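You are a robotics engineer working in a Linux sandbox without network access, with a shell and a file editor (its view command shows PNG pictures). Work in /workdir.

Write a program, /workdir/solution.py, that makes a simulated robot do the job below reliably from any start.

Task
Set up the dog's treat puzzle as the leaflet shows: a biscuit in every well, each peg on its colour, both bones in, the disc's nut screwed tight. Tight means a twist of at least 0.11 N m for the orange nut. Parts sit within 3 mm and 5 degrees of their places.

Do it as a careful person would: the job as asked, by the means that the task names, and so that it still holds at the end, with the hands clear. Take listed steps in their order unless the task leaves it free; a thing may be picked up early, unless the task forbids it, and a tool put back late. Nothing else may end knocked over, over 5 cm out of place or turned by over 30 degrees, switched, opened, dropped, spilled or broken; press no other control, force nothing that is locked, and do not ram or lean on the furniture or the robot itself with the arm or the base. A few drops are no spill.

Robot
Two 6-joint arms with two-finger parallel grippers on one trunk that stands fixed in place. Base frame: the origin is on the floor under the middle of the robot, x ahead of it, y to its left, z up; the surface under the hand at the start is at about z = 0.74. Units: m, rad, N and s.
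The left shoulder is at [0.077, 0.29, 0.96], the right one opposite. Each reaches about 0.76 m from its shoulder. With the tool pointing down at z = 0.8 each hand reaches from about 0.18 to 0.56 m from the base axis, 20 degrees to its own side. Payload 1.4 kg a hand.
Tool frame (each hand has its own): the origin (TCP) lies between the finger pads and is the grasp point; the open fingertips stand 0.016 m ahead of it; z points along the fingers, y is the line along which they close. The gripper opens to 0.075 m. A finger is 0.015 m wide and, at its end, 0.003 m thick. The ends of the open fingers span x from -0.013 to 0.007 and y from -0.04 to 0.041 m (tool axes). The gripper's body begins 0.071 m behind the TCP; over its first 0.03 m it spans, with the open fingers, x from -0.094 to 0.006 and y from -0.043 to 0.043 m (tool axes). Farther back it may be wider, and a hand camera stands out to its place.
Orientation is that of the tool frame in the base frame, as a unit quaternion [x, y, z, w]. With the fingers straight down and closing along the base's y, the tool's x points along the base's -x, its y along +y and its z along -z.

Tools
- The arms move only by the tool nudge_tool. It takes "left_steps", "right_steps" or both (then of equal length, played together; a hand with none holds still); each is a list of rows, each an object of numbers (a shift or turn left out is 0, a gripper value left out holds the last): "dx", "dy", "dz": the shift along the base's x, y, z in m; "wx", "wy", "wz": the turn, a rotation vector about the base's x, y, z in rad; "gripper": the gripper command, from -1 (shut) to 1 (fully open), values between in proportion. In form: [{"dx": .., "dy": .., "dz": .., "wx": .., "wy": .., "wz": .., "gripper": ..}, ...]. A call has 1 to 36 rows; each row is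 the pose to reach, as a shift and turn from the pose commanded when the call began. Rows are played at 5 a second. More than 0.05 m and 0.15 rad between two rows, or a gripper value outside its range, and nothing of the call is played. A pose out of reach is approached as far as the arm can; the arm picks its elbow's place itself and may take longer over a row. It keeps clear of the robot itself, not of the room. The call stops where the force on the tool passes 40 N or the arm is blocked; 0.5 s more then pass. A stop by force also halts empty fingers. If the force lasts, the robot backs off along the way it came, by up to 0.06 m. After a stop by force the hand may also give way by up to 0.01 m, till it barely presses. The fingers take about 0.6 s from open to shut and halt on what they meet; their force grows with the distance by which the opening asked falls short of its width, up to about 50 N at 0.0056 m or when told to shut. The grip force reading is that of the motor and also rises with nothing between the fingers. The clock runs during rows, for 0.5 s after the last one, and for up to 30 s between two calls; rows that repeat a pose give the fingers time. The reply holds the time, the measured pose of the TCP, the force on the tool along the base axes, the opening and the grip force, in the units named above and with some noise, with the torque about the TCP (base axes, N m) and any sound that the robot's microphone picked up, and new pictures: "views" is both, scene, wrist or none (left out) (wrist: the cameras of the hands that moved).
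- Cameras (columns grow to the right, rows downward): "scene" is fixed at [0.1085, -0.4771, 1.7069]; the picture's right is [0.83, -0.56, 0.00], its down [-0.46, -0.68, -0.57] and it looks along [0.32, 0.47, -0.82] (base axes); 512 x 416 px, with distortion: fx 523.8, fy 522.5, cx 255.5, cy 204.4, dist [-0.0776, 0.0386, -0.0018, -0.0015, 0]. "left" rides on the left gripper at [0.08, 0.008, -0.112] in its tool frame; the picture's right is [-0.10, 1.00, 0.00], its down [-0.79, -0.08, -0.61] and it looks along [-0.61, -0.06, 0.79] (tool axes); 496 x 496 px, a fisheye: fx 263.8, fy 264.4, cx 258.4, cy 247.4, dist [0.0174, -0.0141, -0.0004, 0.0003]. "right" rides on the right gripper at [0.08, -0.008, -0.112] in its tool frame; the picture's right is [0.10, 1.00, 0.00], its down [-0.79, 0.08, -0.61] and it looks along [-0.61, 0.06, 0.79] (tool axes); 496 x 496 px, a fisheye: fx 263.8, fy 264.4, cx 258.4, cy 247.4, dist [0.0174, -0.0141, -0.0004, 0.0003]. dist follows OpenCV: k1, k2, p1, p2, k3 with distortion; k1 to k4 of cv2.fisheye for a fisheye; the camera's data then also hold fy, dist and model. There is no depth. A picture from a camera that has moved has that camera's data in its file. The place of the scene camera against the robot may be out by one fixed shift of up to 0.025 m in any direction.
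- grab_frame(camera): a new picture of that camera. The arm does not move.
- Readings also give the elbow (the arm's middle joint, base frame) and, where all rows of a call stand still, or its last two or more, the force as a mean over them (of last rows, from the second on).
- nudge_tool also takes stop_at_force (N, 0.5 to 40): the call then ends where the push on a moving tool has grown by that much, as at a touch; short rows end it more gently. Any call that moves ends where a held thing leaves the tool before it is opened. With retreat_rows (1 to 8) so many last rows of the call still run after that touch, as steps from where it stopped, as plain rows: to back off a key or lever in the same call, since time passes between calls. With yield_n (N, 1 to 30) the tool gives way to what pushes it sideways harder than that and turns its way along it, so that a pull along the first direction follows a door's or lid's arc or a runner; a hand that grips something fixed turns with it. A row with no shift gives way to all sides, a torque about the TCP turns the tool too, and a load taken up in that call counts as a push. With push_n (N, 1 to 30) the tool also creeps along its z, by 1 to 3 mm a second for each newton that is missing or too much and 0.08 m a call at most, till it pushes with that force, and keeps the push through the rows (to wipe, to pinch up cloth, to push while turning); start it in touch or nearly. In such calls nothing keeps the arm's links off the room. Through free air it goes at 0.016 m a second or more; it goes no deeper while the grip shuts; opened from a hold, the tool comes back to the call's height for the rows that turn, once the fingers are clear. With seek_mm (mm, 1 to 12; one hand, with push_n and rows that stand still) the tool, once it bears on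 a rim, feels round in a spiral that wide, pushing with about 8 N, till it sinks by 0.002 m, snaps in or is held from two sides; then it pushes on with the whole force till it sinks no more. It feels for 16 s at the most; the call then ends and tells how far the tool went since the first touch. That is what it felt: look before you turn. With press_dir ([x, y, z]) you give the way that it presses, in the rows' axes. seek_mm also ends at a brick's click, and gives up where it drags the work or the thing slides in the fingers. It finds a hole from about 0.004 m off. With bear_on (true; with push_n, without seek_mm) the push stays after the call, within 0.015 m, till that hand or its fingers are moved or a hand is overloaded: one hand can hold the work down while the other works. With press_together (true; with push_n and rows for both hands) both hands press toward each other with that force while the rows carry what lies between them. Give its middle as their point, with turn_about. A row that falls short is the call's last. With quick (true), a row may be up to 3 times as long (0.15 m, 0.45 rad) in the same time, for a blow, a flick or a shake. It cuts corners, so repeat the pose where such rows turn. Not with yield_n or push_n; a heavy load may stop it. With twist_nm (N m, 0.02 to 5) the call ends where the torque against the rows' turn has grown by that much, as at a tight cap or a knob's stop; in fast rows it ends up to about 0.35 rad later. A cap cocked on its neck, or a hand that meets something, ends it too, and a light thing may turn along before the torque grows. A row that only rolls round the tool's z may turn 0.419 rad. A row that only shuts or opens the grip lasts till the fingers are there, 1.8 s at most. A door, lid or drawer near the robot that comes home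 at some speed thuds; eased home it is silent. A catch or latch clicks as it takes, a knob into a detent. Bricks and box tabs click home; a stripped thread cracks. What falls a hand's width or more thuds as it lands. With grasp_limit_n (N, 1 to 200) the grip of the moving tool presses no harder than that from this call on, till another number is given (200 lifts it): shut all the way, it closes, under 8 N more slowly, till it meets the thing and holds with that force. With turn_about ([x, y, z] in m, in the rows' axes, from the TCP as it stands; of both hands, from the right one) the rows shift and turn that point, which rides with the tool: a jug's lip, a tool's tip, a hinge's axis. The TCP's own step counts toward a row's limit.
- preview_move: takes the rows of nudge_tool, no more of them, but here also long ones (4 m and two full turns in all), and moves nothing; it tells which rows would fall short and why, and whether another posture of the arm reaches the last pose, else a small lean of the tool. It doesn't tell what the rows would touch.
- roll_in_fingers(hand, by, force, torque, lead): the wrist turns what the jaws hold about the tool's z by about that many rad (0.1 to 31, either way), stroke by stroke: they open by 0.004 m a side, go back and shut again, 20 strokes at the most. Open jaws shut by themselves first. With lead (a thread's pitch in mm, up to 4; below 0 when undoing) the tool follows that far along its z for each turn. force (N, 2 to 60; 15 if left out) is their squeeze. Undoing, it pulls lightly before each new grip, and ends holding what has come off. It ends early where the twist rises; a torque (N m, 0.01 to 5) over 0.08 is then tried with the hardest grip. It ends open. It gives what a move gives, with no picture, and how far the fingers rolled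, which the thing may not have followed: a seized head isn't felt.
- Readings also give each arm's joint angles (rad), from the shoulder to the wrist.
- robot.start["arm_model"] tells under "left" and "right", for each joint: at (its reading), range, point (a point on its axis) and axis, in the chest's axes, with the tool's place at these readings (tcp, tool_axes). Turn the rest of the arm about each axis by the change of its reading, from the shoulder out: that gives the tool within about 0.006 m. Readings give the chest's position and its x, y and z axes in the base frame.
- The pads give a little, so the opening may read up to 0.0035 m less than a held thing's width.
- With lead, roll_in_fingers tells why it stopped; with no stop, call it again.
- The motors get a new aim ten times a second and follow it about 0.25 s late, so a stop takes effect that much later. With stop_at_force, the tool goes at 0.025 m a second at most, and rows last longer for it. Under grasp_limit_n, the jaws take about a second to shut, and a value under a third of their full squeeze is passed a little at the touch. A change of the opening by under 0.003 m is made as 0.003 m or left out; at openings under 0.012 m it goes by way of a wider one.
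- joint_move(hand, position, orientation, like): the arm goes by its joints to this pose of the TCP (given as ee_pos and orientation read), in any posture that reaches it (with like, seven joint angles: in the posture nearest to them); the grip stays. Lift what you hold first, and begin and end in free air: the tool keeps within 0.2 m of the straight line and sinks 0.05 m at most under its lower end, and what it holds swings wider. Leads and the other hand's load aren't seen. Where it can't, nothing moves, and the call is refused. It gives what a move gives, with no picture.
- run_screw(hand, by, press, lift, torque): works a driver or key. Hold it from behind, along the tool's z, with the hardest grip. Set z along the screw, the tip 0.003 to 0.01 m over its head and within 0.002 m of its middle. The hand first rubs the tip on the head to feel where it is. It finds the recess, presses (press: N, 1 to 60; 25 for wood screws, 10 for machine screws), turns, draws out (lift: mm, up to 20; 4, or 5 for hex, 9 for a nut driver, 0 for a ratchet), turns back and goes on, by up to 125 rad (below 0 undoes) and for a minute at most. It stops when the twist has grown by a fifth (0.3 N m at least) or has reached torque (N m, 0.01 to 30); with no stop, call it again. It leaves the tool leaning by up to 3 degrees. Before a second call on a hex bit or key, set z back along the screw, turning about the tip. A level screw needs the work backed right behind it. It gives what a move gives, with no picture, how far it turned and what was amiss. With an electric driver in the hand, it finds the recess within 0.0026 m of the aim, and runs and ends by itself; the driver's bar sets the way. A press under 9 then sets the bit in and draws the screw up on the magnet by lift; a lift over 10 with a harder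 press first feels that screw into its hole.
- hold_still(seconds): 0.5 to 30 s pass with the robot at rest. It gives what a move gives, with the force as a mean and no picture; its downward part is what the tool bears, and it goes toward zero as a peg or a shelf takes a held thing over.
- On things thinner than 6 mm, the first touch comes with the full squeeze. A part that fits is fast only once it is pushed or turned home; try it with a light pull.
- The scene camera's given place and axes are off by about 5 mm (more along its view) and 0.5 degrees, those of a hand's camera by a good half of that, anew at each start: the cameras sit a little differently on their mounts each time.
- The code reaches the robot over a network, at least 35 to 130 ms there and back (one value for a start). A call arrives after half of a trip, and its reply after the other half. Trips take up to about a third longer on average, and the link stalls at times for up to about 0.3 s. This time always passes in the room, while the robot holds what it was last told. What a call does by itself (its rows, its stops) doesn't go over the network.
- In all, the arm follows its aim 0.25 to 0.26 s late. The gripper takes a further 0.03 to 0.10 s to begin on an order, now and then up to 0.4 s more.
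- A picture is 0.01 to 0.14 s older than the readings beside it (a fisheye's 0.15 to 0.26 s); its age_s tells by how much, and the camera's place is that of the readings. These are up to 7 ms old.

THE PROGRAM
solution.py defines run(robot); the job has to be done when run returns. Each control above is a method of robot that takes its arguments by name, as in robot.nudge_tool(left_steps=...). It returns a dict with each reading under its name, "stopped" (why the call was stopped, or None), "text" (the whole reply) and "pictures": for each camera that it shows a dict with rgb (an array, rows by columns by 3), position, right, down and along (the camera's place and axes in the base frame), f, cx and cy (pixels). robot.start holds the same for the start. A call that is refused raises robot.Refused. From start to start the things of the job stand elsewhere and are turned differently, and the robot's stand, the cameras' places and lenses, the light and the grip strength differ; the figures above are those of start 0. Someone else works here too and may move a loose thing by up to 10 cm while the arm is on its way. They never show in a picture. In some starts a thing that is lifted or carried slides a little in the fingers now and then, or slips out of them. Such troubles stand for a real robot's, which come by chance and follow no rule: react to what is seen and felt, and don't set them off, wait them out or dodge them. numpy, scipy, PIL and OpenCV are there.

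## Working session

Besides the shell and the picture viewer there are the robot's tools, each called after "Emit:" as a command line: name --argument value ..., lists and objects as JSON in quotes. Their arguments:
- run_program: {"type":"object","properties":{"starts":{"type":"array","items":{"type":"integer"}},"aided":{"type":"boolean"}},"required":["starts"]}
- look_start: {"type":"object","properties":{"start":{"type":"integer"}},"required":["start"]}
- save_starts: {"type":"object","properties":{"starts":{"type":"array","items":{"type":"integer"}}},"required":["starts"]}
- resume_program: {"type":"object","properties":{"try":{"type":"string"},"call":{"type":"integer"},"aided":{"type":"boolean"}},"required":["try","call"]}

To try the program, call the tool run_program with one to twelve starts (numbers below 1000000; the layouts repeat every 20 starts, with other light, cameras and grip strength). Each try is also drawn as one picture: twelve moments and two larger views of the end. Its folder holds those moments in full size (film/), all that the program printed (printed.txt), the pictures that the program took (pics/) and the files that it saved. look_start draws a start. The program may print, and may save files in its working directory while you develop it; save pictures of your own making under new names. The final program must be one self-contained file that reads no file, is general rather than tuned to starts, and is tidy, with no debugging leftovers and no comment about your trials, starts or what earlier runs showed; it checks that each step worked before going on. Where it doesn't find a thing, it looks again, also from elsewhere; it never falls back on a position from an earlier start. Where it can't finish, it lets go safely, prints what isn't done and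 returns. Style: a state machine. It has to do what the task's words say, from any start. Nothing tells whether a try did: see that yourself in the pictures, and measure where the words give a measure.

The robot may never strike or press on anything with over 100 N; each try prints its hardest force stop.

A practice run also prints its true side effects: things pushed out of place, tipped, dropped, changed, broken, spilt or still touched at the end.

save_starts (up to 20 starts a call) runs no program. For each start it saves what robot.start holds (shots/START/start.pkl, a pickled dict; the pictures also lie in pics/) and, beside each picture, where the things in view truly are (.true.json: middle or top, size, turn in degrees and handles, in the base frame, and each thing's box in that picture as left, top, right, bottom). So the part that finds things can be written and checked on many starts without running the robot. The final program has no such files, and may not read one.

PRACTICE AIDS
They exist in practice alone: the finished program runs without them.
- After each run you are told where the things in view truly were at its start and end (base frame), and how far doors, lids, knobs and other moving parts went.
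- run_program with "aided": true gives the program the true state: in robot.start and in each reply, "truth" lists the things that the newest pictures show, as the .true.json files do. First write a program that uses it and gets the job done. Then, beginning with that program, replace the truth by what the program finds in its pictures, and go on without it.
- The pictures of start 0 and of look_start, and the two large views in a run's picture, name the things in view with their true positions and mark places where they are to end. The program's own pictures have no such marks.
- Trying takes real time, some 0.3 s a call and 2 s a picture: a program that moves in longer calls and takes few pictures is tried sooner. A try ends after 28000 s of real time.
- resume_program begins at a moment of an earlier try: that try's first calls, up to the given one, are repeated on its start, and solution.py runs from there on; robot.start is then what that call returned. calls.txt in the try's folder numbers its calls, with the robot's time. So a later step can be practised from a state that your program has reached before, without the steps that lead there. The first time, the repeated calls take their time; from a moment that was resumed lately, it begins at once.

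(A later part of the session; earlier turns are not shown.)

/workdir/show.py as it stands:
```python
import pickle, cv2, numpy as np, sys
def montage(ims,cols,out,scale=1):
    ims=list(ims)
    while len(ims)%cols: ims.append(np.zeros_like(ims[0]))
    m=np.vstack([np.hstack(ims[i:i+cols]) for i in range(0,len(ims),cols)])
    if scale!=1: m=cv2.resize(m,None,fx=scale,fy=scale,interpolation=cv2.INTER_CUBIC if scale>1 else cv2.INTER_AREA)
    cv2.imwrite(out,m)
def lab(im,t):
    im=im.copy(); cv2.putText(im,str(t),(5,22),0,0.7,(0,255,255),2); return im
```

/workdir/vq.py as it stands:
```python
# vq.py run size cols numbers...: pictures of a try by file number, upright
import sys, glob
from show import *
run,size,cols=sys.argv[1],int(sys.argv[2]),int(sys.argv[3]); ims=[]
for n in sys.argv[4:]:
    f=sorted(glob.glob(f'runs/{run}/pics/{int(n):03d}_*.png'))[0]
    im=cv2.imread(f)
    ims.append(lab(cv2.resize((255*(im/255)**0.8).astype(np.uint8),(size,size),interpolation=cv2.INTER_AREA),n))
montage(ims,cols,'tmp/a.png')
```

```bash
cd /workdir && python3 mk_final.py && diff bak/final_032.py solution.py; grep -n "trace\|open(\|pickle\|truth" solution.py; cp solution.py bak/final_037.py; cp -r src bak/src_037; md5sum solution.py
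```

```text
2020 lines
135a136,141
>     def skin(self, spacing):
>         """The corners, and points along the edges that are much longer than the spacing."""
>         starts, ends = self.points[self.edges[:, :2].T]
>         long = length(ends - starts) > 5 * spacing
>         return np.vstack([self.points, dotted(starts[long], ends[long], spacing)[0]]) if long.any() else self.points
> 
316a323
>         self.skin = np.vstack([solid.skin(4.5 * MM) for solid in solids])
330c337
<         return min(self.gap(carried(frame, other.points)), other.gap(carried(inverse(frame), self.points)))
---
>         return min(self.gap(carried(frame, other.skin)), other.gap(carried(inverse(frame), self.skin)))
564a572
> TABLE_HEIGHT = 0.74
634,635c642,643
<         self.values = np.r_[USUAL_FAULTS, USUAL_FAULTS, np.zeros(4)]
<         self.covariance = np.diag(np.r_[FAULT_SPREADS, FAULT_SPREADS, np.ones(4)] ** 2)
---
>         self.values = np.r_[USUAL_FAULTS, USUAL_FAULTS, 0, 0, TABLE_HEIGHT + BOARD_THICK * MM, 0]
>         self.covariance = np.diag(np.r_[FAULT_SPREADS, FAULT_SPREADS, 0, 0, 4 * MM, 0] ** 2)
640a649,651
>     def slide_board(self, frame):
>         self.values[self.BOARD_PART][[0, 1, 3]] = *frame[:2, 3], yaw_of(frame)
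> 
642,643c653,654
<         self.values[self.BOARD_PART] = np.r_[frame[:3, 3], yaw_of(frame)]
<         self.covariance[self.BOARD_PART, self.BOARD_PART] += np.diag([0.01, 0.01, 1e-6, 0.25])
---
>         self.slide_board(frame)
>         self.covariance[self.BOARD_PART, self.BOARD_PART] += np.diag([0.1, 0.1, 0, 0.5]) ** 2
658c669,673
<     def absorb(self, measure, information, floor):
---
>     @staticmethod
>     def noise(fit, least_turn=1e-3):
>         return np.linalg.inv(fit.information + 1e-3 * np.eye(6)) + np.diag([0.2 * MM] * 3 + [least_turn] * 3) ** 2
> 
>     def absorb(self, measure, noise):
660d674
<         noise = np.linalg.inv(information + 1e-3 * np.eye(6)) + np.diag(np.square(floor))
679a694,698
>     def expects(self, hand, fit):
>         """Whether the arm's faults can explain this sight of the base. If they can't, the base has moved."""
>         miss, slopes = step_to(self.board, fit.pose), self.board_slopes(hand)
>         return miss @ np.linalg.solve(slopes @ self.covariance @ slopes.T + self.noise(fit), miss) < 10 ** 2
> 
682,683c701
<         self.absorb(lambda: (step_to(self.board, hand.camera @ seen), self.board_slopes(hand)),
<                     fit.information, [2e-4] * 3 + [1e-3] * 3)
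---
>         self.absorb(lambda: (step_to(self.board, hand.camera @ seen), self.board_slopes(hand)), self.noise(fit))
690c708
<         self.absorb(lambda: (step_to(np.eye(4), hand.mount @ seen), slopes), fit.information, [2e-4] * 3 + [8e-3] * 3)
---
>         self.absorb(lambda: (step_to(np.eye(4), hand.mount @ seen), slopes), self.noise(fit, least_turn=8e-3))
855c873
<         first = step_to(self.tool, target)
---
>         first, lag = step_to(self.tool, target), self.lag
862a881,883
>         if length(step_to(self.tool, target)[:3]) > 9 * MM:
>             self.lag = lag
>             raise Stopped("the hand does not get to its aim")
884d904
< TABLE_HEIGHT = 0.74
1006a1027
>         self.base_lost = True
1070c1091
<             if fit.count > 60 and fit.share > 0.65:
---
>             if fit.count > 60 and fit.share > 0.65 and self.calibration.expects(hand, fit):
1071a1093
>                 self.base_lost = False
1074,1075c1096,1097
<             if len(fit.points) > 200:
<                 self.find_board(hand, picture)
---
>             if len(fit.points) > 100:
>                 self.find_board(hand, picture, fit.pose)
1079,1082c1101,1107
<     def find_board(self, hand, picture):
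<         """Looks for the base anywhere in the picture. Returns whether it is there."""
<         fits = [Fit(picture, BOARD, guess, spread_of(20, 20, 5, 5), (20, 14, 10, 6, 3, 2), self.hidden(board=False))
<                 for guess in board_guesses(picture, TABLE_HEIGHT + BOARD_THICK * MM)]
---
>     def find_board(self, hand, picture, *hints):
>         """Looks for the base anywhere in the picture, with the parts that are on it."""
>         calibration, believed, fits = self.calibration, self.frame, []
>         for guess in (believed, *hints, *board_guesses(picture, believed[2, 3])):
>             calibration.slide_board(guess)
>             fits.append(Fit(picture, BOARD, self.frame, spread_of(20, 20, 5, 5), (20, 14, 10, 6, 3, 2),
>                             self.hidden(board=False)))
1084,1089c1109,1115
<         if fit.count < 120 or fit.share < 0.75:
<             return False
<         self.calibration.restart_board(level(np.r_[fit.pose[:2, 3], TABLE_HEIGHT + BOARD_THICK * MM], yaw_of(fit.pose)))
<         self.calibration.see_board(hand, fit)
<         hand.gains = hand.gains * balance(picture, fit.pose)
<         return True
---
>         self.base_lost = fit.count < 120 or fit.share < 0.75
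>         if self.base_lost:
>             calibration.slide_board(believed)
>         else:
>             calibration.restart_board(fit.pose)
>             calibration.see_board(hand, fit)
>         picture.camera = hand.camera
1269a1296
>         self.failed_grips = []
1285a1313,1315
>     def lift(self, height, speed=0.06):
>         self.hand.go(self.drawn_in(raised(self.hand.tool, height)), speed=speed)
> 
1339c1369,1370
<     def calibrate(self):
---
>     def find_base(self):
>         """Looks over the table from high up. Returns a picture that shows the base."""
1340a1372,1373
>         if hand.tool[2, 3] < 0.9:
>             self.lift(0.9 - hand.tool[2, 3], speed=0.1)
1342,1346c1375,1385
<             hand.go(self.stance((x, y, 0.95)), grip=OPEN_WIDTH)
<             if scene.find_board(hand, hand.picture()):
<                 break
<         else:
<             raise Setback("the base was not found")
---
>             hand.go(self.stance((x, y, 0.95)))
>             picture = hand.picture()
>             scene.find_board(hand, picture)
>             if not scene.base_lost:
>                 return picture
>         raise Setback("the base was not found")
> 
>     def calibrate(self):
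>         hand, scene = self.hand, self.scene
>         picture = self.find_base()
>         hand.gains = hand.gains * balance(picture, scene.frame)
1349c1388
<             hand.go(self.stance(point, self.outward * turn * DEG, tilt * DEG))
---
>             hand.go(self.stance(point, self.outward * turn * DEG, tilt * DEG), grip=OPEN_WIDTH)
1380a1420,1421
>         cost += 50 * sum(length(place - thing.middle) < 20 * MM and abs(wrapped(way - heading)) < 25 * DEG
>                          for place, way in self.failed_grips)
1456c1497,1501
<         self.close_in(thing, grip, HOLDS[shape].force)
---
>         try:
>             self.close_in(thing, grip, HOLDS[shape].force)
>         except (Setback, Stopped):
>             self.failed_grips.append((thing.middle, plan.heading))
>             raise
1486c1531,1533
<         for _ in range(3):
---
>         for _ in range(4):
>             if self.scene.base_lost:
>                 self.find_base()
1489c1536
<             if length(step_to(goal.pose, self.held.pose)[:2]) < 20 * MM:
---
>             if not self.scene.base_lost and length(step_to(goal.pose, self.held.pose)[:2]) < 20 * MM:
1490a1538,1539
>         else:
>             raise Setback(f"the {self.held.shape.name} does not get over its place")
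1537c1586
<         hand.go(self.drawn_in(raised(hand.tool, self.rise(thing) + HOVER)), speed=0.06)
---
>         self.lift(self.rise(thing) + HOVER)
1543,1544c1592
<         height = max(self.scene.ground(foot)[0] + STUD_HEIGHT * MM * over_stud + HOVER - foot[2], 0)
<         self.hand.go(self.drawn_in(raised(self.hand.tool, height)), speed=0.04)
---
>         self.lift(max(self.scene.ground(foot)[0] + STUD_HEIGHT * MM * over_stud + HOVER - foot[2], 0), speed=0.04)
1646c1694
<     def let_go(self, height=0.04, opening=None):
---
>     def let_go(self, opening=None):
1651c1699
<         hand.go(self.drawn_in(raised(hand.tool, height)), speed=0.06)
---
>         self.lift(40 * MM)
1668,1669c1716,1717
< # Places on the table that both hands reach.
< RELAY_SPOTS = [(x, y) for x in (0.365, 0.335) for y in (0.0, 0.05, -0.05, 0.1, 0.15)]
---
> # Places on the table that both hands reach, the handiest first.
> RELAY_SPOTS = [(x, y) for x in (0.365, 0.335, 0.305, 0.275) for y in (0.0, 0.05, -0.05)] + [(0.305, -0.2)]
1721a1770,1771
>                 if scene.base_lost:
>                     worker.find_base()
1730c1780,1782
<             if self.sought:
---
>             if scene.base_lost:
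>                 worker.find_base()
>             elif self.sought:
b374d4478e3b0ef543064cf10e4de76d  solution.py
```

Emit:
run_program --starts '[43,44,45,46,47,48,49,50,51,52,53,54]'

```text
start 43: the program ran to its end; ended at 1476 s after 853 calls; force stops 0; side effects: none; picture: runs/037_start43/film.png
truly, at the start (base frame, m): treat puzzle base middle [0.53, 0.085, 0.779], turned -90.0 degrees; dog biscuit middle [0.435, -0.201, 0.757], turned -166.0 degrees; dog biscuit middle [0.448, -0.255, 0.757], turned -126.0 degrees; dog biscuit middle [0.461, -0.309, 0.757], turned -86.0 degrees; dog biscuit middle [0.487, -0.191, 0.757], turned -46.0 degrees; dog biscuit middle [0.5, -0.245, 0.757], turned -6.0 degrees; dog biscuit middle [0.514, -0.3, 0.757], turned 34.0 degrees; dog biscuit middle [0.539, -0.181, 0.757], turned 74.0 degrees; dog biscuit middle [0.552, -0.235, 0.757], turned 114.0 degrees; dog biscuit middle [0.566, -0.29, 0.757], turned 154.0 degrees; red peg middle [0.462, 0.368, 0.769], turned -168.0 degrees; yellow peg middle [0.449, 0.433, 0.769], turned -168.0 degrees; blue peg middle [0.476, 0.303, 0.769], turned -168.0 degrees; bone lid middle [0.628, -0.149, 0.76], turned -76.0 degrees; bone lid middle [0.646, -0.222, 0.76], turned -76.0 degrees; green disc middle [0.609, 0.399, 0.761], turned -138.0 degrees
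truly, at the end (base frame, m): treat puzzle base middle [0.53, 0.085, 0.779], turned -90.0 degrees; red peg middle [0.461, 0.195, 0.792], turned 168.0 degrees; yellow peg middle [0.531, 0.195, 0.792], turned 161.0 degrees; blue peg middle [0.599, 0.195, 0.792], turned -180.0 degrees; bone lid middle [0.583, -0.026, 0.783], turned -90.0 degrees; bone lid middle [0.477, -0.026, 0.783], turned -91.0 degrees; green disc middle [0.53, 0.084, 0.79], turned -91.0 degrees; orange nut middle [0.53, 0.085, 0.814], turned -74.0 degrees; grey peg board middle [0.565, 0.39, 0.744], turned -78.0 degrees; grey biscuit board middle [0.56, -0.229, 0.744], turned -76.0 degrees

start 44: the program ran to its end; ended at 1497 s after 862 calls; force stops 0; side effects: none; picture: runs/037_start44/film.png
truly, at the start (base frame, m): treat puzzle base middle [0.53, 0.085, 0.779], turned -90.0 degrees; dog biscuit middle [0.437, -0.196, 0.757], turned -168.0 degrees; dog biscuit middle [0.448, -0.251, 0.757], turned -128.0 degrees; dog biscuit middle [0.459, -0.306, 0.757], turned -88.0 degrees; dog biscuit middle [0.489, -0.188, 0.757], turned -48.0 degrees; dog biscuit middle [0.501, -0.243, 0.757], turned -8.0 degrees; dog biscuit middle [0.512, -0.298, 0.757], turned 32.0 degrees; dog biscuit middle [0.542, -0.181, 0.757], turned 72.0 degrees; dog biscuit middle [0.553, -0.236, 0.757], turned 112.0 degrees; dog biscuit middle [0.564, -0.29, 0.757], turned 152.0 degrees; red peg middle [0.462, 0.368, 0.769], turned -168.0 degrees; yellow peg middle [0.449, 0.433, 0.769], turned -168.0 degrees; blue peg middle [0.476, 0.303, 0.769], turned -168.0 degrees; bone lid middle [0.632, -0.152, 0.76], turned -78.0 degrees; bone lid middle [0.647, -0.225, 0.76], turned -78.0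 degrees; green disc middle [0.609, 0.399, 0.761], turned -138.0 degrees
truly, at the end (base frame, m): treat puzzle base middle [0.53, 0.085, 0.779], turned -90.0 degrees; red peg middle [0.462, 0.196, 0.792], turned 169.0 degrees; yellow peg middle [0.529, 0.194, 0.792], turned 160.0 degrees; blue peg middle [0.597, 0.194, 0.792], turned -180.0 degrees; bone lid middle [0.583, -0.025, 0.783], turned -90.0 degrees; bone lid middle [0.477, -0.024, 0.783], turned -90.0 degrees; green disc middle [0.531, 0.085, 0.79], turned -91.0 degrees; orange nut middle [0.53, 0.085, 0.814], turned -76.0 degrees; grey peg board middle [0.565, 0.39, 0.744], turned -78.0 degrees; grey biscuit board middle [0.561, -0.23, 0.744], turned -78.0 degrees

start 45: the program ran to its end; ended at 1466 s after 853 calls; force stops 0; side effects: none; picture: runs/037_start45/film.png
truly, at the start (base frame, m): treat puzzle base middle [0.53, 0.085, 0.779], turned -90.0 degrees; dog biscuit middle [0.44, -0.196, 0.757], turned -167.0 degrees; dog biscuit middle [0.453, -0.25, 0.757], turned -127.0 degrees; dog biscuit middle [0.466, -0.305, 0.757], turned -87.0 degrees; dog biscuit middle [0.492, -0.186, 0.757], turned -47.0 degrees; dog biscuit middle [0.505, -0.241, 0.757], turned -7.0 degrees; dog biscuit middle [0.518, -0.295, 0.757], turned 33.0 degrees; dog biscuit middle [0.544, -0.177, 0.757], turned 73.0 degrees; dog biscuit middle [0.557, -0.231, 0.757], turned 113.0 degrees; dog biscuit middle [0.57, -0.286, 0.757], turned 153.0 degrees; red peg middle [0.462, 0.368, 0.769], turned -168.0 degrees; yellow peg middle [0.449, 0.433, 0.769], turned -168.0 degrees; blue peg middle [0.476, 0.303, 0.769], turned -168.0 degrees; bone lid middle [0.634, -0.145, 0.76],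 turned -77.0 degrees; bone lid middle [0.651, -0.218, 0.76], turned -77.0 degrees; green disc middle [0.609, 0.399, 0.761], turned -138.0 degrees
truly, at the end (base frame, m): treat puzzle base middle [0.53, 0.085, 0.779], turned -90.0 degrees; red peg middle [0.463, 0.195, 0.792], turned 169.0 degrees; yellow peg middle [0.53, 0.194, 0.792], turned 161.0 degrees; blue peg middle [0.599, 0.195, 0.792], turned -179.0 degrees; bone lid middle [0.583, -0.026, 0.783], turned -90.0 degrees; bone lid middle [0.479, -0.024, 0.783], turned -90.0 degrees; green disc middle [0.53, 0.084, 0.79], turned -91.0 degrees; orange nut middle [0.53, 0.085, 0.814], turned -51.0 degrees; grey peg board middle [0.565, 0.39, 0.744], turned -78.0 degrees; grey biscuit board middle [0.565, -0.225, 0.744], turned -77.0 degrees

start 46: the program ran to its end; ended at 1702 s after 1028 calls; force stops 0; side effects: none; picture: runs/037_start46/film.png
truly, at the start (base frame, m): treat puzzle base middle [0.53, 0.085, 0.779], turned -90.0 degrees; dog biscuit middle [0.443, -0.196, 0.757], turned -168.0 degrees; dog biscuit middle [0.455, -0.251, 0.757], turned -128.0 degrees; dog biscuit middle [0.467, -0.306, 0.757], turned -88.0 degrees; dog biscuit middle [0.496, -0.188, 0.757], turned -48.0 degrees; dog biscuit middle [0.508, -0.243, 0.757], turned -8.0 degrees; dog biscuit middle [0.52, -0.297, 0.757], turned 32.0 degrees; dog biscuit middle [0.548, -0.179, 0.757], turned 72.0 degrees; dog biscuit middle [0.56, -0.234, 0.757], turned 112.0 degrees; dog biscuit middle [0.572, -0.289, 0.757], turned 152.0 degrees; red peg middle [0.462, 0.368, 0.769], turned -168.0 degrees; yellow peg middle [0.449, 0.433, 0.769], turned -168.0 degrees; blue peg middle [0.476, 0.303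, 0.769], turned -168.0 degrees; bone lid middle [0.638, -0.149, 0.76], turned -78.0 degrees; bone lid middle [0.654, -0.223, 0.76], turned -78.0 degrees; green disc middle [0.609, 0.399, 0.761], turned -138.0 degrees
truly, at the end (base frame, m): treat puzzle base middle [0.53, 0.085, 0.779], turned -90.0 degrees; dog biscuit middle [0.481, -0.024, 0.758], turned -51.0 degrees; dog biscuit middle [0.582, -0.028, 0.758], turned 59.0 degrees; red peg middle [0.462, 0.196, 0.792], turned 168.0 degrees; yellow peg middle [0.531, 0.195, 0.792], turned 161.0 degrees; blue peg middle [0.597, 0.194, 0.792], turned -180.0 degrees; bone lid middle [0.627, -0.102, 0.758], turned -78.0 degrees; bone lid middle [0.582, -0.025, 0.783], turned -91.0 degrees; green disc middle [0.53, 0.084, 0.79], turned -91.0 degrees; orange nut middle [0.53, 0.085, 0.814], turned -75.0 degrees; grey peg board middle [0.565, 0.39, 0.744], turned -78.0 degrees; grey biscuit board middle [0.568, -0.228, 0.744], turned -78.0 degrees
Setback at both bones in: no hand can take the bone
Setback at both bones in: no hand can take the bone
Setback at both bones in: no hand can take the bone
Setback at both bones in: no hand can take the bone
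Setback at both bones in: no hand can take the bone
Setback at both bones in: no hand can take the bone
Setback at both bones in: no hand can take the bone
Setback at both bones in: no hand can take the bone
Setback at both bones in: no hand can take the bone
Setback at both bones in: no hand can take the bone
Setback at both bones in: no hand can take the bone
Not done: both bones in; the disc set straight; the last check

start 47: the program ran to its end; ended at 1436 s after 819 calls; force stops 0; side effects: none; picture: runs/037_start47/film.png
truly, at the start (base frame, m): treat puzzle base middle [0.53, 0.085, 0.779], turned -90.0 degrees; dog biscuit middle [0.443, -0.196, 0.757], turned -166.0 degrees; dog biscuit middle [0.457, -0.25, 0.757], turned -126.0 degrees; dog biscuit middle [0.471, -0.304, 0.757], turned -86.0 degrees; dog biscuit middle [0.495, -0.185, 0.757], turned -46.0 degrees; dog biscuit middle [0.509, -0.24, 0.757], turned -6.0 degrees; dog biscuit middle [0.523, -0.294, 0.757], turned 34.0 degrees; dog biscuit middle [0.547, -0.175, 0.757], turned 74.0 degrees; dog biscuit middle [0.561, -0.229, 0.757], turned 114.0 degrees; dog biscuit middle [0.575, -0.284, 0.757], turned 154.0 degrees; red peg middle [0.462, 0.368, 0.769], turned -168.0 degrees; yellow peg middle [0.449, 0.433, 0.769], turned -168.0 degrees; blue peg middle [0.476, 0.303, 0.769], turned -168.0 degrees; bone lid middle [0.636, -0.142, 0.76], turned -76.0 degrees; bone lid middle [0.654, -0.215, 0.76], turned -76.0 degrees; green disc middle [0.609, 0.399, 0.761], turned -138.0 degrees
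truly, at the end (base frame, m): treat puzzle base middle [0.53, 0.085, 0.779], turned -90.0 degrees; red peg middle [0.462, 0.195, 0.792], turned 168.0 degrees; yellow peg middle [0.53, 0.194, 0.792], turned 160.0 degrees; blue peg middle [0.597, 0.195, 0.792], turned -180.0 degrees; bone lid middle [0.581, -0.026, 0.783], turned -90.0 degrees; bone lid middle [0.478, -0.025, 0.783], turned -91.0 degrees; green disc middle [0.531, 0.085, 0.79], turned -91.0 degrees; orange nut middle [0.53, 0.085, 0.814], turned -54.0 degrees; grey peg board middle [0.565, 0.39, 0.744], turned -78.0 degrees; grey biscuit board middle [0.569, -0.223, 0.744], turned -76.0 degrees

start 48: the program ran to its end; ended at 1415 s after 831 calls; force stops 0; side effects: none; picture: runs/037_start48/film.png
truly, at the start (base frame, m): treat puzzle base middle [0.53, 0.085, 0.779], turned -90.0 degrees; dog biscuit middle [0.44, -0.187, 0.757], turned -168.0 degrees; dog biscuit middle [0.452, -0.242, 0.757], turned -128.0 degrees; dog biscuit middle [0.464, -0.297, 0.757], turned -88.0 degrees; dog biscuit middle [0.493, -0.179, 0.757], turned -48.0 degrees; dog biscuit middle [0.504, -0.234, 0.757], turned -8.0 degrees; dog biscuit middle [0.516, -0.289, 0.757], turned 32.0 degrees; dog biscuit middle [0.545, -0.171, 0.757], turned 72.0 degrees; dog biscuit middle [0.557, -0.226, 0.757], turned 112.0 degrees; dog biscuit middle [0.569, -0.281, 0.757], turned 152.0 degrees; red peg middle [0.462, 0.368, 0.769], turned -168.0 degrees; yellow peg middle [0.449, 0.433, 0.769], turned -168.0 degrees; blue peg middle [0.476, 0.303, 0.769], turned -168.0 degrees; bone lid middle [0.635, -0.142, 0.76], turned -78.0 degrees; bone lid middle [0.651, -0.215, 0.76], turned -78.0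 degrees; green disc middle [0.609, 0.399, 0.761], turned -138.0 degrees
truly, at the end (base frame, m): treat puzzle base middle [0.53, 0.085, 0.779], turned -90.0 degrees; red peg middle [0.462, 0.194, 0.792], turned 168.0 degrees; yellow peg middle [0.531, 0.194, 0.792], turned 161.0 degrees; blue peg middle [0.598, 0.194, 0.792], turned -180.0 degrees; bone lid middle [0.581, -0.025, 0.783], turned -90.0 degrees; bone lid middle [0.479, -0.024, 0.783], turned -90.0 degrees; green disc middle [0.531, 0.085, 0.79], turned -91.0 degrees; orange nut middle [0.53, 0.085, 0.814], turned -56.0 degrees; grey peg board middle [0.565, 0.39, 0.744], turned -78.0 degrees; grey biscuit board middle [0.565, -0.22, 0.744], turned -78.0 degrees

start 49: the program ran to its end; ended at 1403 s after 798 calls; force stops 0; side effects: none; picture: runs/037_start49/film.png
truly, at the start (base frame, m): treat puzzle base middle [0.53, 0.085, 0.779], turned -90.0 degrees; dog biscuit middle [0.44, -0.187, 0.757], turned -168.0 degrees; dog biscuit middle [0.452, -0.242, 0.757], turned -128.0 degrees; dog biscuit middle [0.464, -0.297, 0.757], turned -88.0 degrees; dog biscuit middle [0.493, -0.179, 0.757], turned -48.0 degrees; dog biscuit middle [0.504, -0.234, 0.757], turned -8.0 degrees; dog biscuit middle [0.516, -0.289, 0.757], turned 32.0 degrees; dog biscuit middle [0.545, -0.171, 0.757], turned 72.0 degrees; dog biscuit middle [0.557, -0.226, 0.757], turned 112.0 degrees; dog biscuit middle [0.569, -0.281, 0.757], turned 152.0 degrees; red peg middle [0.462, 0.369, 0.769], turned -167.0 degrees; yellow peg middle [0.447, 0.434, 0.769], turned -167.0 degrees; blue peg middle [0.476, 0.305, 0.769], turned -167.0 degrees; bone lid middle [0.635, -0.142, 0.76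], turned -78.0 degrees; bone lid middle [0.651, -0.215, 0.76], turned -78.0 degrees; green disc middle [0.608, 0.403, 0.761], turned -137.0 degrees
truly, at the end (base frame, m): treat puzzle base middle [0.53, 0.085, 0.779], turned -90.0 degrees; red peg middle [0.462, 0.194, 0.792], turned 169.0 degrees; yellow peg middle [0.53, 0.195, 0.792], turned 162.0 degrees; blue peg middle [0.599, 0.194, 0.792], turned -178.0 degrees; bone lid middle [0.583, -0.024, 0.783], turned -90.0 degrees; bone lid middle [0.479, -0.024, 0.783], turned -90.0 degrees; green disc middle [0.531, 0.085, 0.79], turned -91.0 degrees; orange nut middle [0.53, 0.085, 0.814], turned -76.0 degrees; grey peg board middle [0.564, 0.393, 0.744], turned -77.0 degrees; grey biscuit board middle [0.565, -0.22, 0.744], turned -78.0 degrees
Setback at a biscuit in every well: the biscuit is not where it was

start 50: the program ran to its end; ended at 1433 s after 821 calls; force stops 0; side effects: none; picture: runs/037_start50/film.png
truly, at the start (base frame, m): treat puzzle base middle [0.53, 0.085, 0.779], turned -90.0 degrees; dog biscuit middle [0.439, -0.212, 0.757], turned -174.0 degrees; dog biscuit middle [0.445, -0.268, 0.757], turned -134.0 degrees; dog biscuit middle [0.451, -0.323, 0.757], turned -94.0 degrees; dog biscuit middle [0.492, -0.209, 0.757], turned -54.0 degrees; dog biscuit middle [0.498, -0.265, 0.757], turned -14.0 degrees; dog biscuit middle [0.504, -0.32, 0.757], turned 26.0 degrees; dog biscuit middle [0.545, -0.206, 0.757], turned 66.0 degrees; dog biscuit middle [0.551, -0.262, 0.757], turned 106.0 degrees; dog biscuit middle [0.557, -0.318, 0.757], turned 146.0 degrees; red peg middle [0.462, 0.368, 0.769], turned -168.0 degrees; yellow peg middle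 [0.449, 0.433, 0.769], turned -168.0 degrees; blue peg middle [0.476, 0.303, 0.769], turned -168.0 degrees; bone lid middle [0.638, -0.186, 0.76], turned -84.0 degrees; bone lid middle [0.646, -0.261, 0.76], turned -84.0 degrees; green disc middle [0.609, 0.399, 0.761], turned -138.0 degrees
truly, at the end (base frame, m): treat puzzle base middle [0.53, 0.085, 0.779], turned -90.0 degrees; red peg middle [0.462, 0.196, 0.792], turned 169.0 degrees; yellow peg middle [0.531, 0.194, 0.792], turned 161.0 degrees; blue peg middle [0.597, 0.195, 0.792], turned -180.0 degrees; bone lid middle [0.583, -0.026, 0.783], turned -90.0 degrees; bone lid middle [0.477, -0.025, 0.783], turned -90.0 degrees; green disc middle [0.529, 0.085, 0.79], turned -91.0 degrees; orange nut middle [0.53, 0.085, 0.814], turned -57.0 degrees; grey peg board middle [0.565, 0.39, 0.744], turned -78.0 degrees; grey biscuit board middle [0.56, -0.257, 0.744], turned -84.0 degrees

start 51: the program ran to its end; ended at 1472 s after 849 calls; force stops 0; side effects: none; picture: runs/037_start51/film.png
truly, at the start (base frame, m): treat puzzle base middle [0.53, 0.085, 0.779], turned -90.0 degrees; dog biscuit middle [0.436, -0.209, 0.757], turned -163.0 degrees; dog biscuit middle [0.452, -0.263, 0.757], turned -123.0 degrees; dog biscuit middle [0.468, -0.316, 0.757], turned -83.0 degrees; dog biscuit middle [0.488, -0.197, 0.757], turned -43.0 degrees; dog biscuit middle [0.504, -0.251, 0.757], turned -3.0 degrees; dog biscuit middle [0.52, -0.304, 0.757], turned 37.0 degrees; dog biscuit middle [0.539, -0.185, 0.757], turned 77.0 degrees; dog biscuit middle [0.555, -0.238, 0.757], turned 117.0 degrees; dog biscuit middle [0.571, -0.292, 0.757], turned 157.0 degrees; red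 peg middle [0.458, 0.409, 0.769], turned -176.0 degrees; yellow peg middle [0.454, 0.474, 0.769], turned -176.0 degrees; blue peg middle [0.462, 0.343, 0.769], turned -176.0 degrees; bone lid middle [0.627, -0.148, 0.76], turned -73.0 degrees; bone lid middle [0.648, -0.22, 0.76], turned -73.0 degrees; green disc middle [0.608, 0.418, 0.761], turned -146.0 degrees
truly, at the end (base frame, m): treat puzzle base middle [0.53, 0.085, 0.779], turned -90.0 degrees; red peg middle [0.461, 0.195, 0.792], turned 154.0 degrees; yellow peg middle [0.53, 0.194, 0.792], turned 147.0 degrees; blue peg middle [0.599, 0.194, 0.792], turned 166.0 degrees; bone lid middle [0.582, -0.025, 0.783], turned -90.0 degrees; bone lid middle [0.478, -0.025, 0.783], turned -91.0 degrees; green disc middle [0.53, 0.085, 0.79], turned -90.0 degrees; orange nut middle [0.53, 0.085, 0.814], turned -71.0 degrees; grey peg board middle [0.563, 0.415, 0.744], turned -86.0 degrees; grey biscuit board middle [0.563, -0.232, 0.744], turned -73.0 degrees

start 52: the program ran to its end; ended at 1585 s after 889 calls; force stops 0; side effects: none; picture: runs/037_start52/film.png
truly, at the start (base frame, m): treat puzzle base middle [0.53, 0.085, 0.779], turned -90.0 degrees; dog biscuit middle [0.434, -0.215, 0.757], turned -168.0 degrees; dog biscuit middle [0.445, -0.27, 0.757], turned -128.0 degrees; dog biscuit middle [0.457, -0.325, 0.757], turned -88.0 degrees; dog biscuit middle [0.486, -0.207, 0.757], turned -48.0 degrees; dog biscuit middle [0.498, -0.262, 0.757], turned -8.0 degrees; dog biscuit middle [0.509, -0.317, 0.757], turned 32.0 degrees; dog biscuit middle [0.539, -0.199, 0.757], turned 72.0 degrees; dog biscuit middle [0.55, -0.254, 0.757], turned 112.0 degrees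; dog biscuit middle [0.562, -0.309, 0.757], turned 152.0 degrees; red peg middle [0.465, 0.394, 0.769], turned -168.0 degrees; yellow peg middle [0.45, 0.458, 0.769], turned -168.0 degrees; blue peg middle [0.479, 0.329, 0.769], turned -168.0 degrees; bone lid middle [0.628, -0.17, 0.76], turned -78.0 degrees; bone lid middle [0.644, -0.243, 0.76], turned -78.0 degrees; green disc middle [0.611, 0.426, 0.761], turned -138.0 degrees
truly, at the end (base frame, m): treat puzzle base middle [0.53, 0.085, 0.779], turned -90.0 degrees; red peg middle [0.461, 0.195, 0.792], turned 165.0 degrees; yellow peg middle [0.531, 0.195, 0.792], turned 158.0 degrees; blue peg middle [0.597, 0.194, 0.792], turned 177.0 degrees; bone lid middle [0.583, -0.024, 0.783], turned -90.0 degrees; bone lid middle [0.477, -0.024, 0.783], turned -90.0 degrees; green disc middle [0.53, 0.085, 0.79], turned -91.0 degrees; orange nut middle [0.53, 0.085, 0.814], turned -73.0 degrees; grey peg board middle [0.567, 0.416, 0.744], turned -78.0 degrees; grey biscuit board middle [0.558, -0.248, 0.744], turned -78.0 degrees
Setback at a biscuit in every well: the biscuit is not where it was

start 53: the program ran to its end; ended at 1422 s after 823 calls; force stops 0; side effects: none; picture: runs/037_start53/film.png
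truly, at the start (base frame, m): treat puzzle base middle [0.53, 0.085, 0.779], turned -90.0 degrees; dog biscuit middle [0.435, -0.208, 0.757], turned -170.0 degrees; dog biscuit middle [0.445, -0.263, 0.757], turned -130.0 degrees; dog biscuit middle [0.455, -0.318, 0.757], turned -90.0 degrees; dog biscuit middle [0.488, -0.201, 0.757], turned -50.0 degrees; dog biscuit middle [0.498, -0.256, 0.757], turned -10.0 degrees; dog biscuit middle [0.508, -0.311, 0.757], turned 30.0 degrees; dog biscuit middle [0.54, -0.195, 0.757], turned 70.0 degrees; dog biscuit middle [0.55, -0.25, 0.757], turned 110.0 degrees; dog biscuit middle [0.56, -0.305, 0.757], turned 150.0 degrees; red peg middle [0.462, 0.379, 0.769], turned -167.0 degrees; yellow peg middle [0.447, 0.443, 0.769], turned -167.0 degrees; blue peg middle [0.477, 0.314, 0.769], turned -167.0 degrees; bone lid middle [0.631, -0.168, 0.76], turned -80.0 degrees; bone lid middle [0.644, -0.242, 0.76], turned -80.0 degrees; green disc middle [0.608, 0.413, 0.761], turned -137.0 degrees
truly, at the end (base frame, m): treat puzzle base middle [0.53, 0.085, 0.779], turned -90.0 degrees; red peg middle [0.462, 0.196, 0.792], turned 168.0 degrees; yellow peg middle [0.529, 0.195, 0.792], turned 161.0 degrees; blue peg middle [0.598, 0.195, 0.792], turned -180.0 degrees; bone lid middle [0.582, -0.024, 0.783], turned -90.0 degrees; bone lid middle [0.477, -0.024, 0.783], turned -90.0 degrees; green disc middle [0.53, 0.085, 0.79], turned -91.0 degrees; orange nut middle [0.53, 0.085, 0.814], turned -55.0 degrees; grey peg board middle [0.564, 0.403, 0.744], turned -77.0 degrees; grey biscuit board middle [0.558, -0.244, 0.744], turned -80.0 degrees

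start 54: the program ran to its end; ended at 1549 s after 899 calls; force stops 0; side effects: none; picture: runs/037_start54/film.png
truly, at the start (base frame, m): treat puzzle base middle [0.53, 0.085, 0.779], turned -90.0 degrees; dog biscuit middle [0.44, -0.19, 0.757], turned -168.0 degrees; dog biscuit middle [0.452, -0.245, 0.757], turned -128.0 degrees; dog biscuit middle [0.463, -0.3, 0.757], turned -88.0 degrees; dog biscuit middle [0.493, -0.182, 0.757], turned -48.0 degrees; dog biscuit middle [0.504, -0.237, 0.757], turned -8.0 degrees; dog biscuit middle [0.516, -0.292, 0.757], turned 32.0 degrees; dog biscuit middle [0.545, -0.174, 0.757], turned 72.0 degrees; dog biscuit middle [0.557, -0.229, 0.757], turned 112.0 degrees; dog biscuit middle [0.568, -0.284, 0.757], turned 152.0 degrees; red peg middle [0.461, 0.397, 0.769], turned -168.0 degrees; yellow peg middle [0.447, 0.461, 0.769], turned -168.0 degrees; blue peg middle [0.474, 0.332, 0.769], turned -168.0 degrees; bone lid middle [0.635, -0.145, 0.76], turned -78.0 degrees; bone lid middle [0.65, -0.219, 0.76], turned -78.0 degrees; green disc middle [0.607, 0.429, 0.761], turned -138.0 degrees
truly, at the end (base frame, m): treat puzzle base middle [0.53, 0.085, 0.779], turned -90.0 degrees; red peg middle [0.461, 0.195, 0.792], turned 164.0 degrees; yellow peg middle [0.53, 0.195, 0.792], turned 158.0 degrees; blue peg middle [0.599, 0.195, 0.792], turned 177.0 degrees; bone lid middle [0.583, -0.024, 0.783], turned -90.0 degrees; bone lid middle [0.479, -0.024, 0.783], turned -90.0 degrees; green disc middle [0.53, 0.084, 0.79], turned -91.0 degrees; orange nut middle [0.53, 0.085, 0.814], turned -11.0 degrees; grey peg board middle [0.563, 0.419, 0.744], turned -78.0 degrees; grey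 biscuit board middle [0.565, -0.223, 0.744], turned -78.0 degrees
Setback at the nut on the stud: stopped in row 6 (right hand): the held thing left the tool; the commanded pose is now the measured one
```

```bash
cd /workdir; ls runs/037_start46/pics/*.png | xargs -n1 basename | tail -90 | tr '\n' ' '
```

```text
535_left.png 546_left.png 551_left.png 573_left.png 593_left.png 612_left.png 636_left.png 655_left.png 661_left.png 692_left.png 697_left.png 701_left.png 704_left.png 708_left.png 712_left.png 715_left.png 719_left.png 725_left.png 729_left.png 734_left.png 740_left.png 743_left.png 747_left.png 750_left.png 756_left.png 759_left.png 764_left.png 770_left.png 773_left.png 777_left.png 780_left.png 787_left.png 791_right.png 795_right.png 802_right.png 805_right.png 809_right.png 813_right.png 816_right.png 822_right.png 825_right.png 828_right.png 835_right.png 838_right.png 841_right.png 844_right.png 847_right.png 850_right.png 853_right.png 859_right.png 862_right.png 865_right.png 868_right.png 871_right.png 874_right.png 877_right.png 884_right.png 887_right.png 890_right.png 893_right.png 896_right.png 899_right.png 902_right.png 908_right.png 911_right.png 914_right.png 917_right.png 920_right.png 923_right.png 926_right.png 932_right.png 935_right.png 939_right.png 942_right.png 945_right.png 948_right.png 951_right.png 957_right.png 960_right.png 963_right.png 966_right.png 969_right.png 972_right.png 975_right.png 981_right.png 984_right.png 987_right.png 990_right.png 993_right.png 997_right.png 
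```

View /workdir/runs/037_start46/film.png

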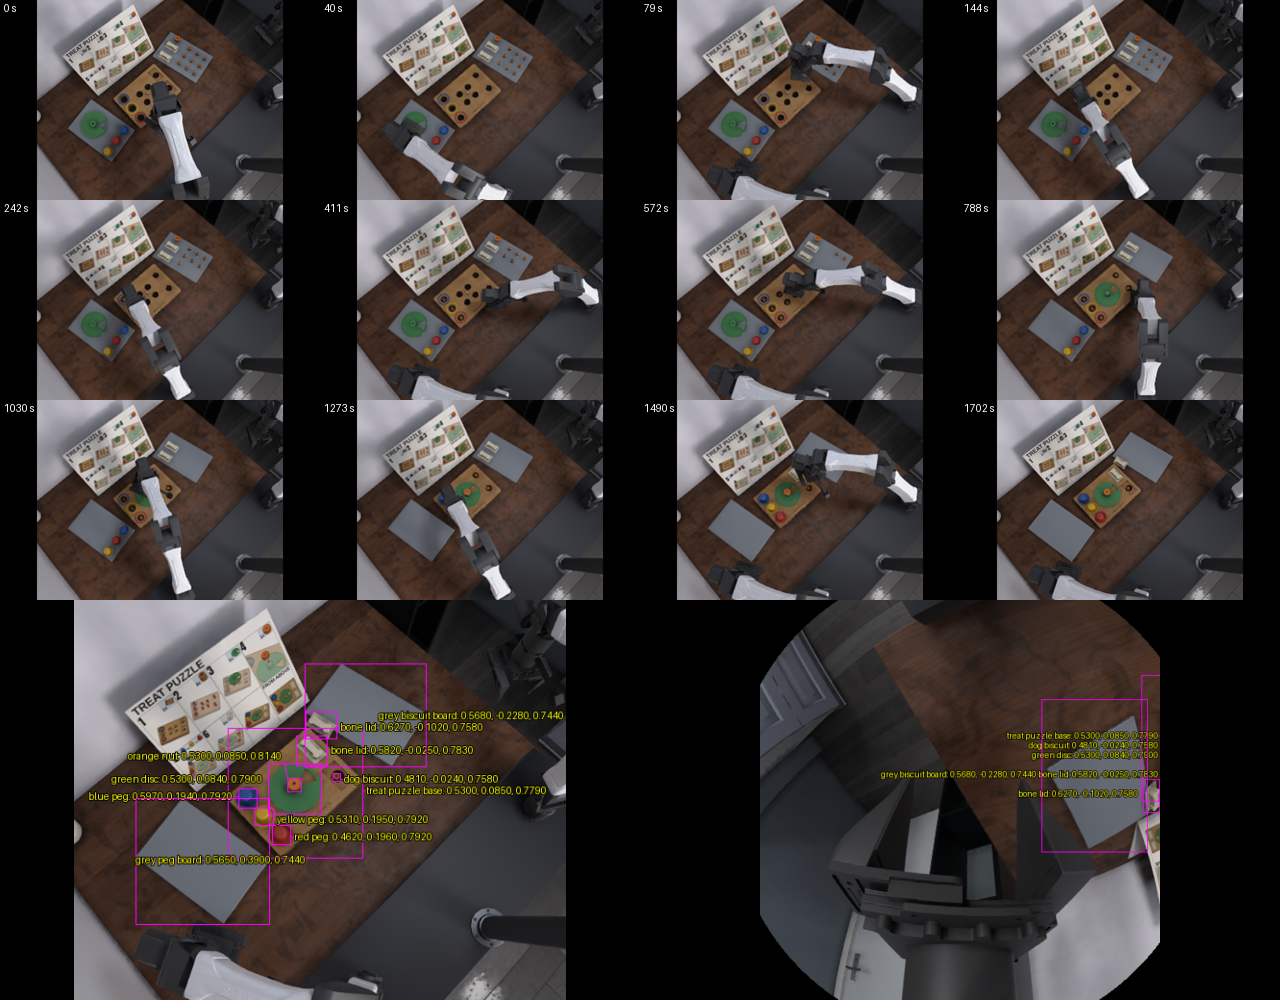

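```bash
cd /workdir && python3 vq.py 037_start46 430 3 791 795 828 835 838 841 844 847 850; for n in 791 828 835 838 841; do echo $n $(cut -c1-60 runs/037_start46/pics/${n}_*.json); done; grep -n -e " 1490\.\| 14[0-9][0-9]\." runs/037_start46/calls.txt | tail -60 | tr '\n' ';'
```

```text
791 {"position": [0.5301, -0.2612, 0.8551], "right": [-0.3156, 0
828 {"position": [0.4021, -0.2491, 0.9718], "right": [-0.2813, 0
835 {"position": [0.4235, -0.2462, 0.9942], "right": [-0.281, 0.
838 {"position": [0.4736, -0.3166, 0.9611], "right": [-0.9156, 0
841 {"position": [0.4296, -0.1605, 0.9634], "right": [0.5451, 0.
830:830 1416.3 s nudge_tool;831:831 1417.3 s hold_still;832:832 1417.3 s grab_frame;833:833 1422.0 s nudge_tool;834:834 1423.0 s hold_still;835:835 1423.0 s grab_frame;836:836 1426.2 s nudge_tool;837:837 1427.3 s hold_still;838:838 1427.3 s grab_frame;839:839 1429.4 s nudge_tool;840:840 1430.4 s hold_still;841:841 1430.5 s grab_frame;842:842 1433.5 s nudge_tool;843:843 1434.6 s hold_still;844:844 1434.6 s grab_frame;845:845 1437.1 s nudge_tool;846:846 1438.1 s hold_still;847:847 1438.2 s grab_frame;848:848 1441.2 s nudge_tool;849:849 1442.1 s nudge_tool;850:850 1443.9 s nudge_tool;851:851 1445.0 s nudge_tool;852:852 1446.1 s hold_still;853:853 1446.1 s grab_frame;854:854 1450.2 s nudge_tool;855:855 1451.3 s hold_still;856:856 1451.3 s grab_frame;857:857 1455.9 s nudge_tool;858:858 1457.0 s hold_still;859:859 1457.0 s grab_frame;860:860 1460.2 s nudge_tool;861:861 1461.3 s hold_still;862:862 1461.3 s grab_frame;863:863 1463.4 s nudge_tool;864:864 1464.4 s hold_still;865:865 1464.5 s grab_frame;866:866 1467.5 s nudge_tool;867:867 1468.6 s hold_still;868:868 1468.6 s grab_frame;869:869 1471.1 s nudge_tool;870:870 1472.2 s hold_still;871:871 1472.2 s grab_frame;872:872 1475.3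 s nudge_tool;873:873 1476.2 s nudge_tool;874:874 1478.0 s nudge_tool;875:875 1479.2 s nudge_tool;876:876 1480.2 s hold_still;877:877 1480.2 s grab_frame;878:878 1484.5 s nudge_tool;879:879 1485.5 s hold_still;880:880 1485.6 s grab_frame;881:881 1490.2 s nudge_tool;882:882 1491.2 s hold_still;883:883 1491.2 s grab_frame;884:884 1494.5 s nudge_tool;885:885 1495.5 s hold_still;886:886 1495.5 s grab_frame;887:887 1497.6 s nudge_tool;888:888 1498.7 s hold_still;889:889 1498.7 s grab_frame;
```

View /workdir/tmp/a.png

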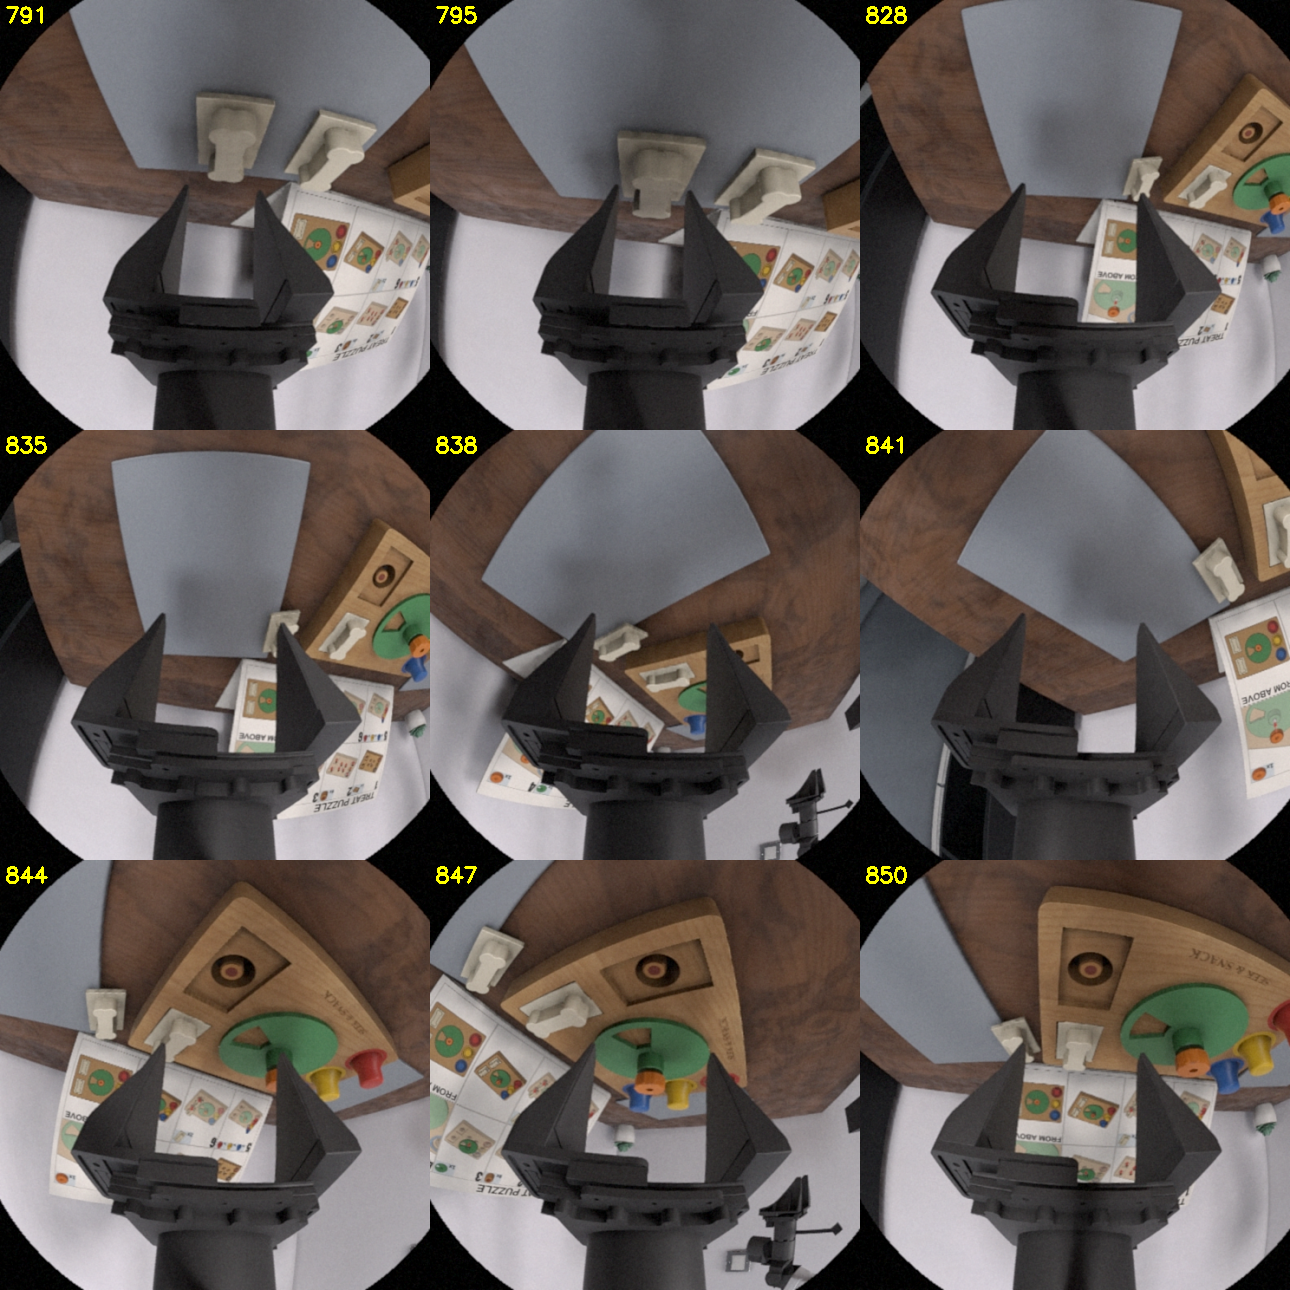

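```bash
cd /workdir && python3 vq.py 037_start46 430 3 795 802 805 809 822 825; for n in 787 791 795 802 805 809; do echo $n $(cut -c1-60 runs/037_start46/pics/${n}_*.json); done; sed -n 785,815p runs/037_start46/calls.txt | tr '\n' ';'; for s in 43 44 45 47 48; do grep -c . runs/037_start$s/calls.txt; done
```

```text
787 {"position": [0.3465, 0.2388, 0.9154], "right": [0.3932, 0.9
791 {"position": [0.5301, -0.2612, 0.8551], "right": [-0.3156, 0
795 {"position": [0.5301, -0.2614, 0.8257], "right": [-0.3187, 0
802 {"position": [0.5269, -0.2591, 0.8412], "right": [-0.3212, 0
805 {"position": [0.4495, -0.0352, 0.8674], "right": [-0.118, 0.
809 {"position": [0.4489, -0.0359, 0.8556], "right": [-0.1171, 0
785 1352.3 s nudge_tool;786 1353.3 s hold_still;787 1353.4 s grab_frame;788 1357.3 s nudge_tool;789 1358.3 s hold_still;790 1358.3 s grab_frame;791 1360.4 s nudge_tool;792 1361.5 s hold_still;793 1361.5 s grab_frame;794 1364.6 s nudge_tool;795 1365.6 s hold_still;796 1365.7 s grab_frame;797 1368.2 s nudge_tool;798 1369.2 s hold_still;799 1369.2 s grab_frame;800 1372.5 s nudge_tool;801 1373.5 s nudge_tool;802 1375.2 s nudge_tool;803 1376.6 s nudge_tool;804 1377.6 s hold_still;805 1377.7 s grab_frame;806 1381.9 s nudge_tool;807 1383.0 s hold_still;808 1383.0 s grab_frame;809 1387.7 s nudge_tool;810 1388.7 s hold_still;811 1388.7 s grab_frame;812 1392.0 s nudge_tool;813 1393.0 s hold_still;814 1393.1 s grab_frame;815 1395.1 s nudge_tool;853
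862
853
819
831
```

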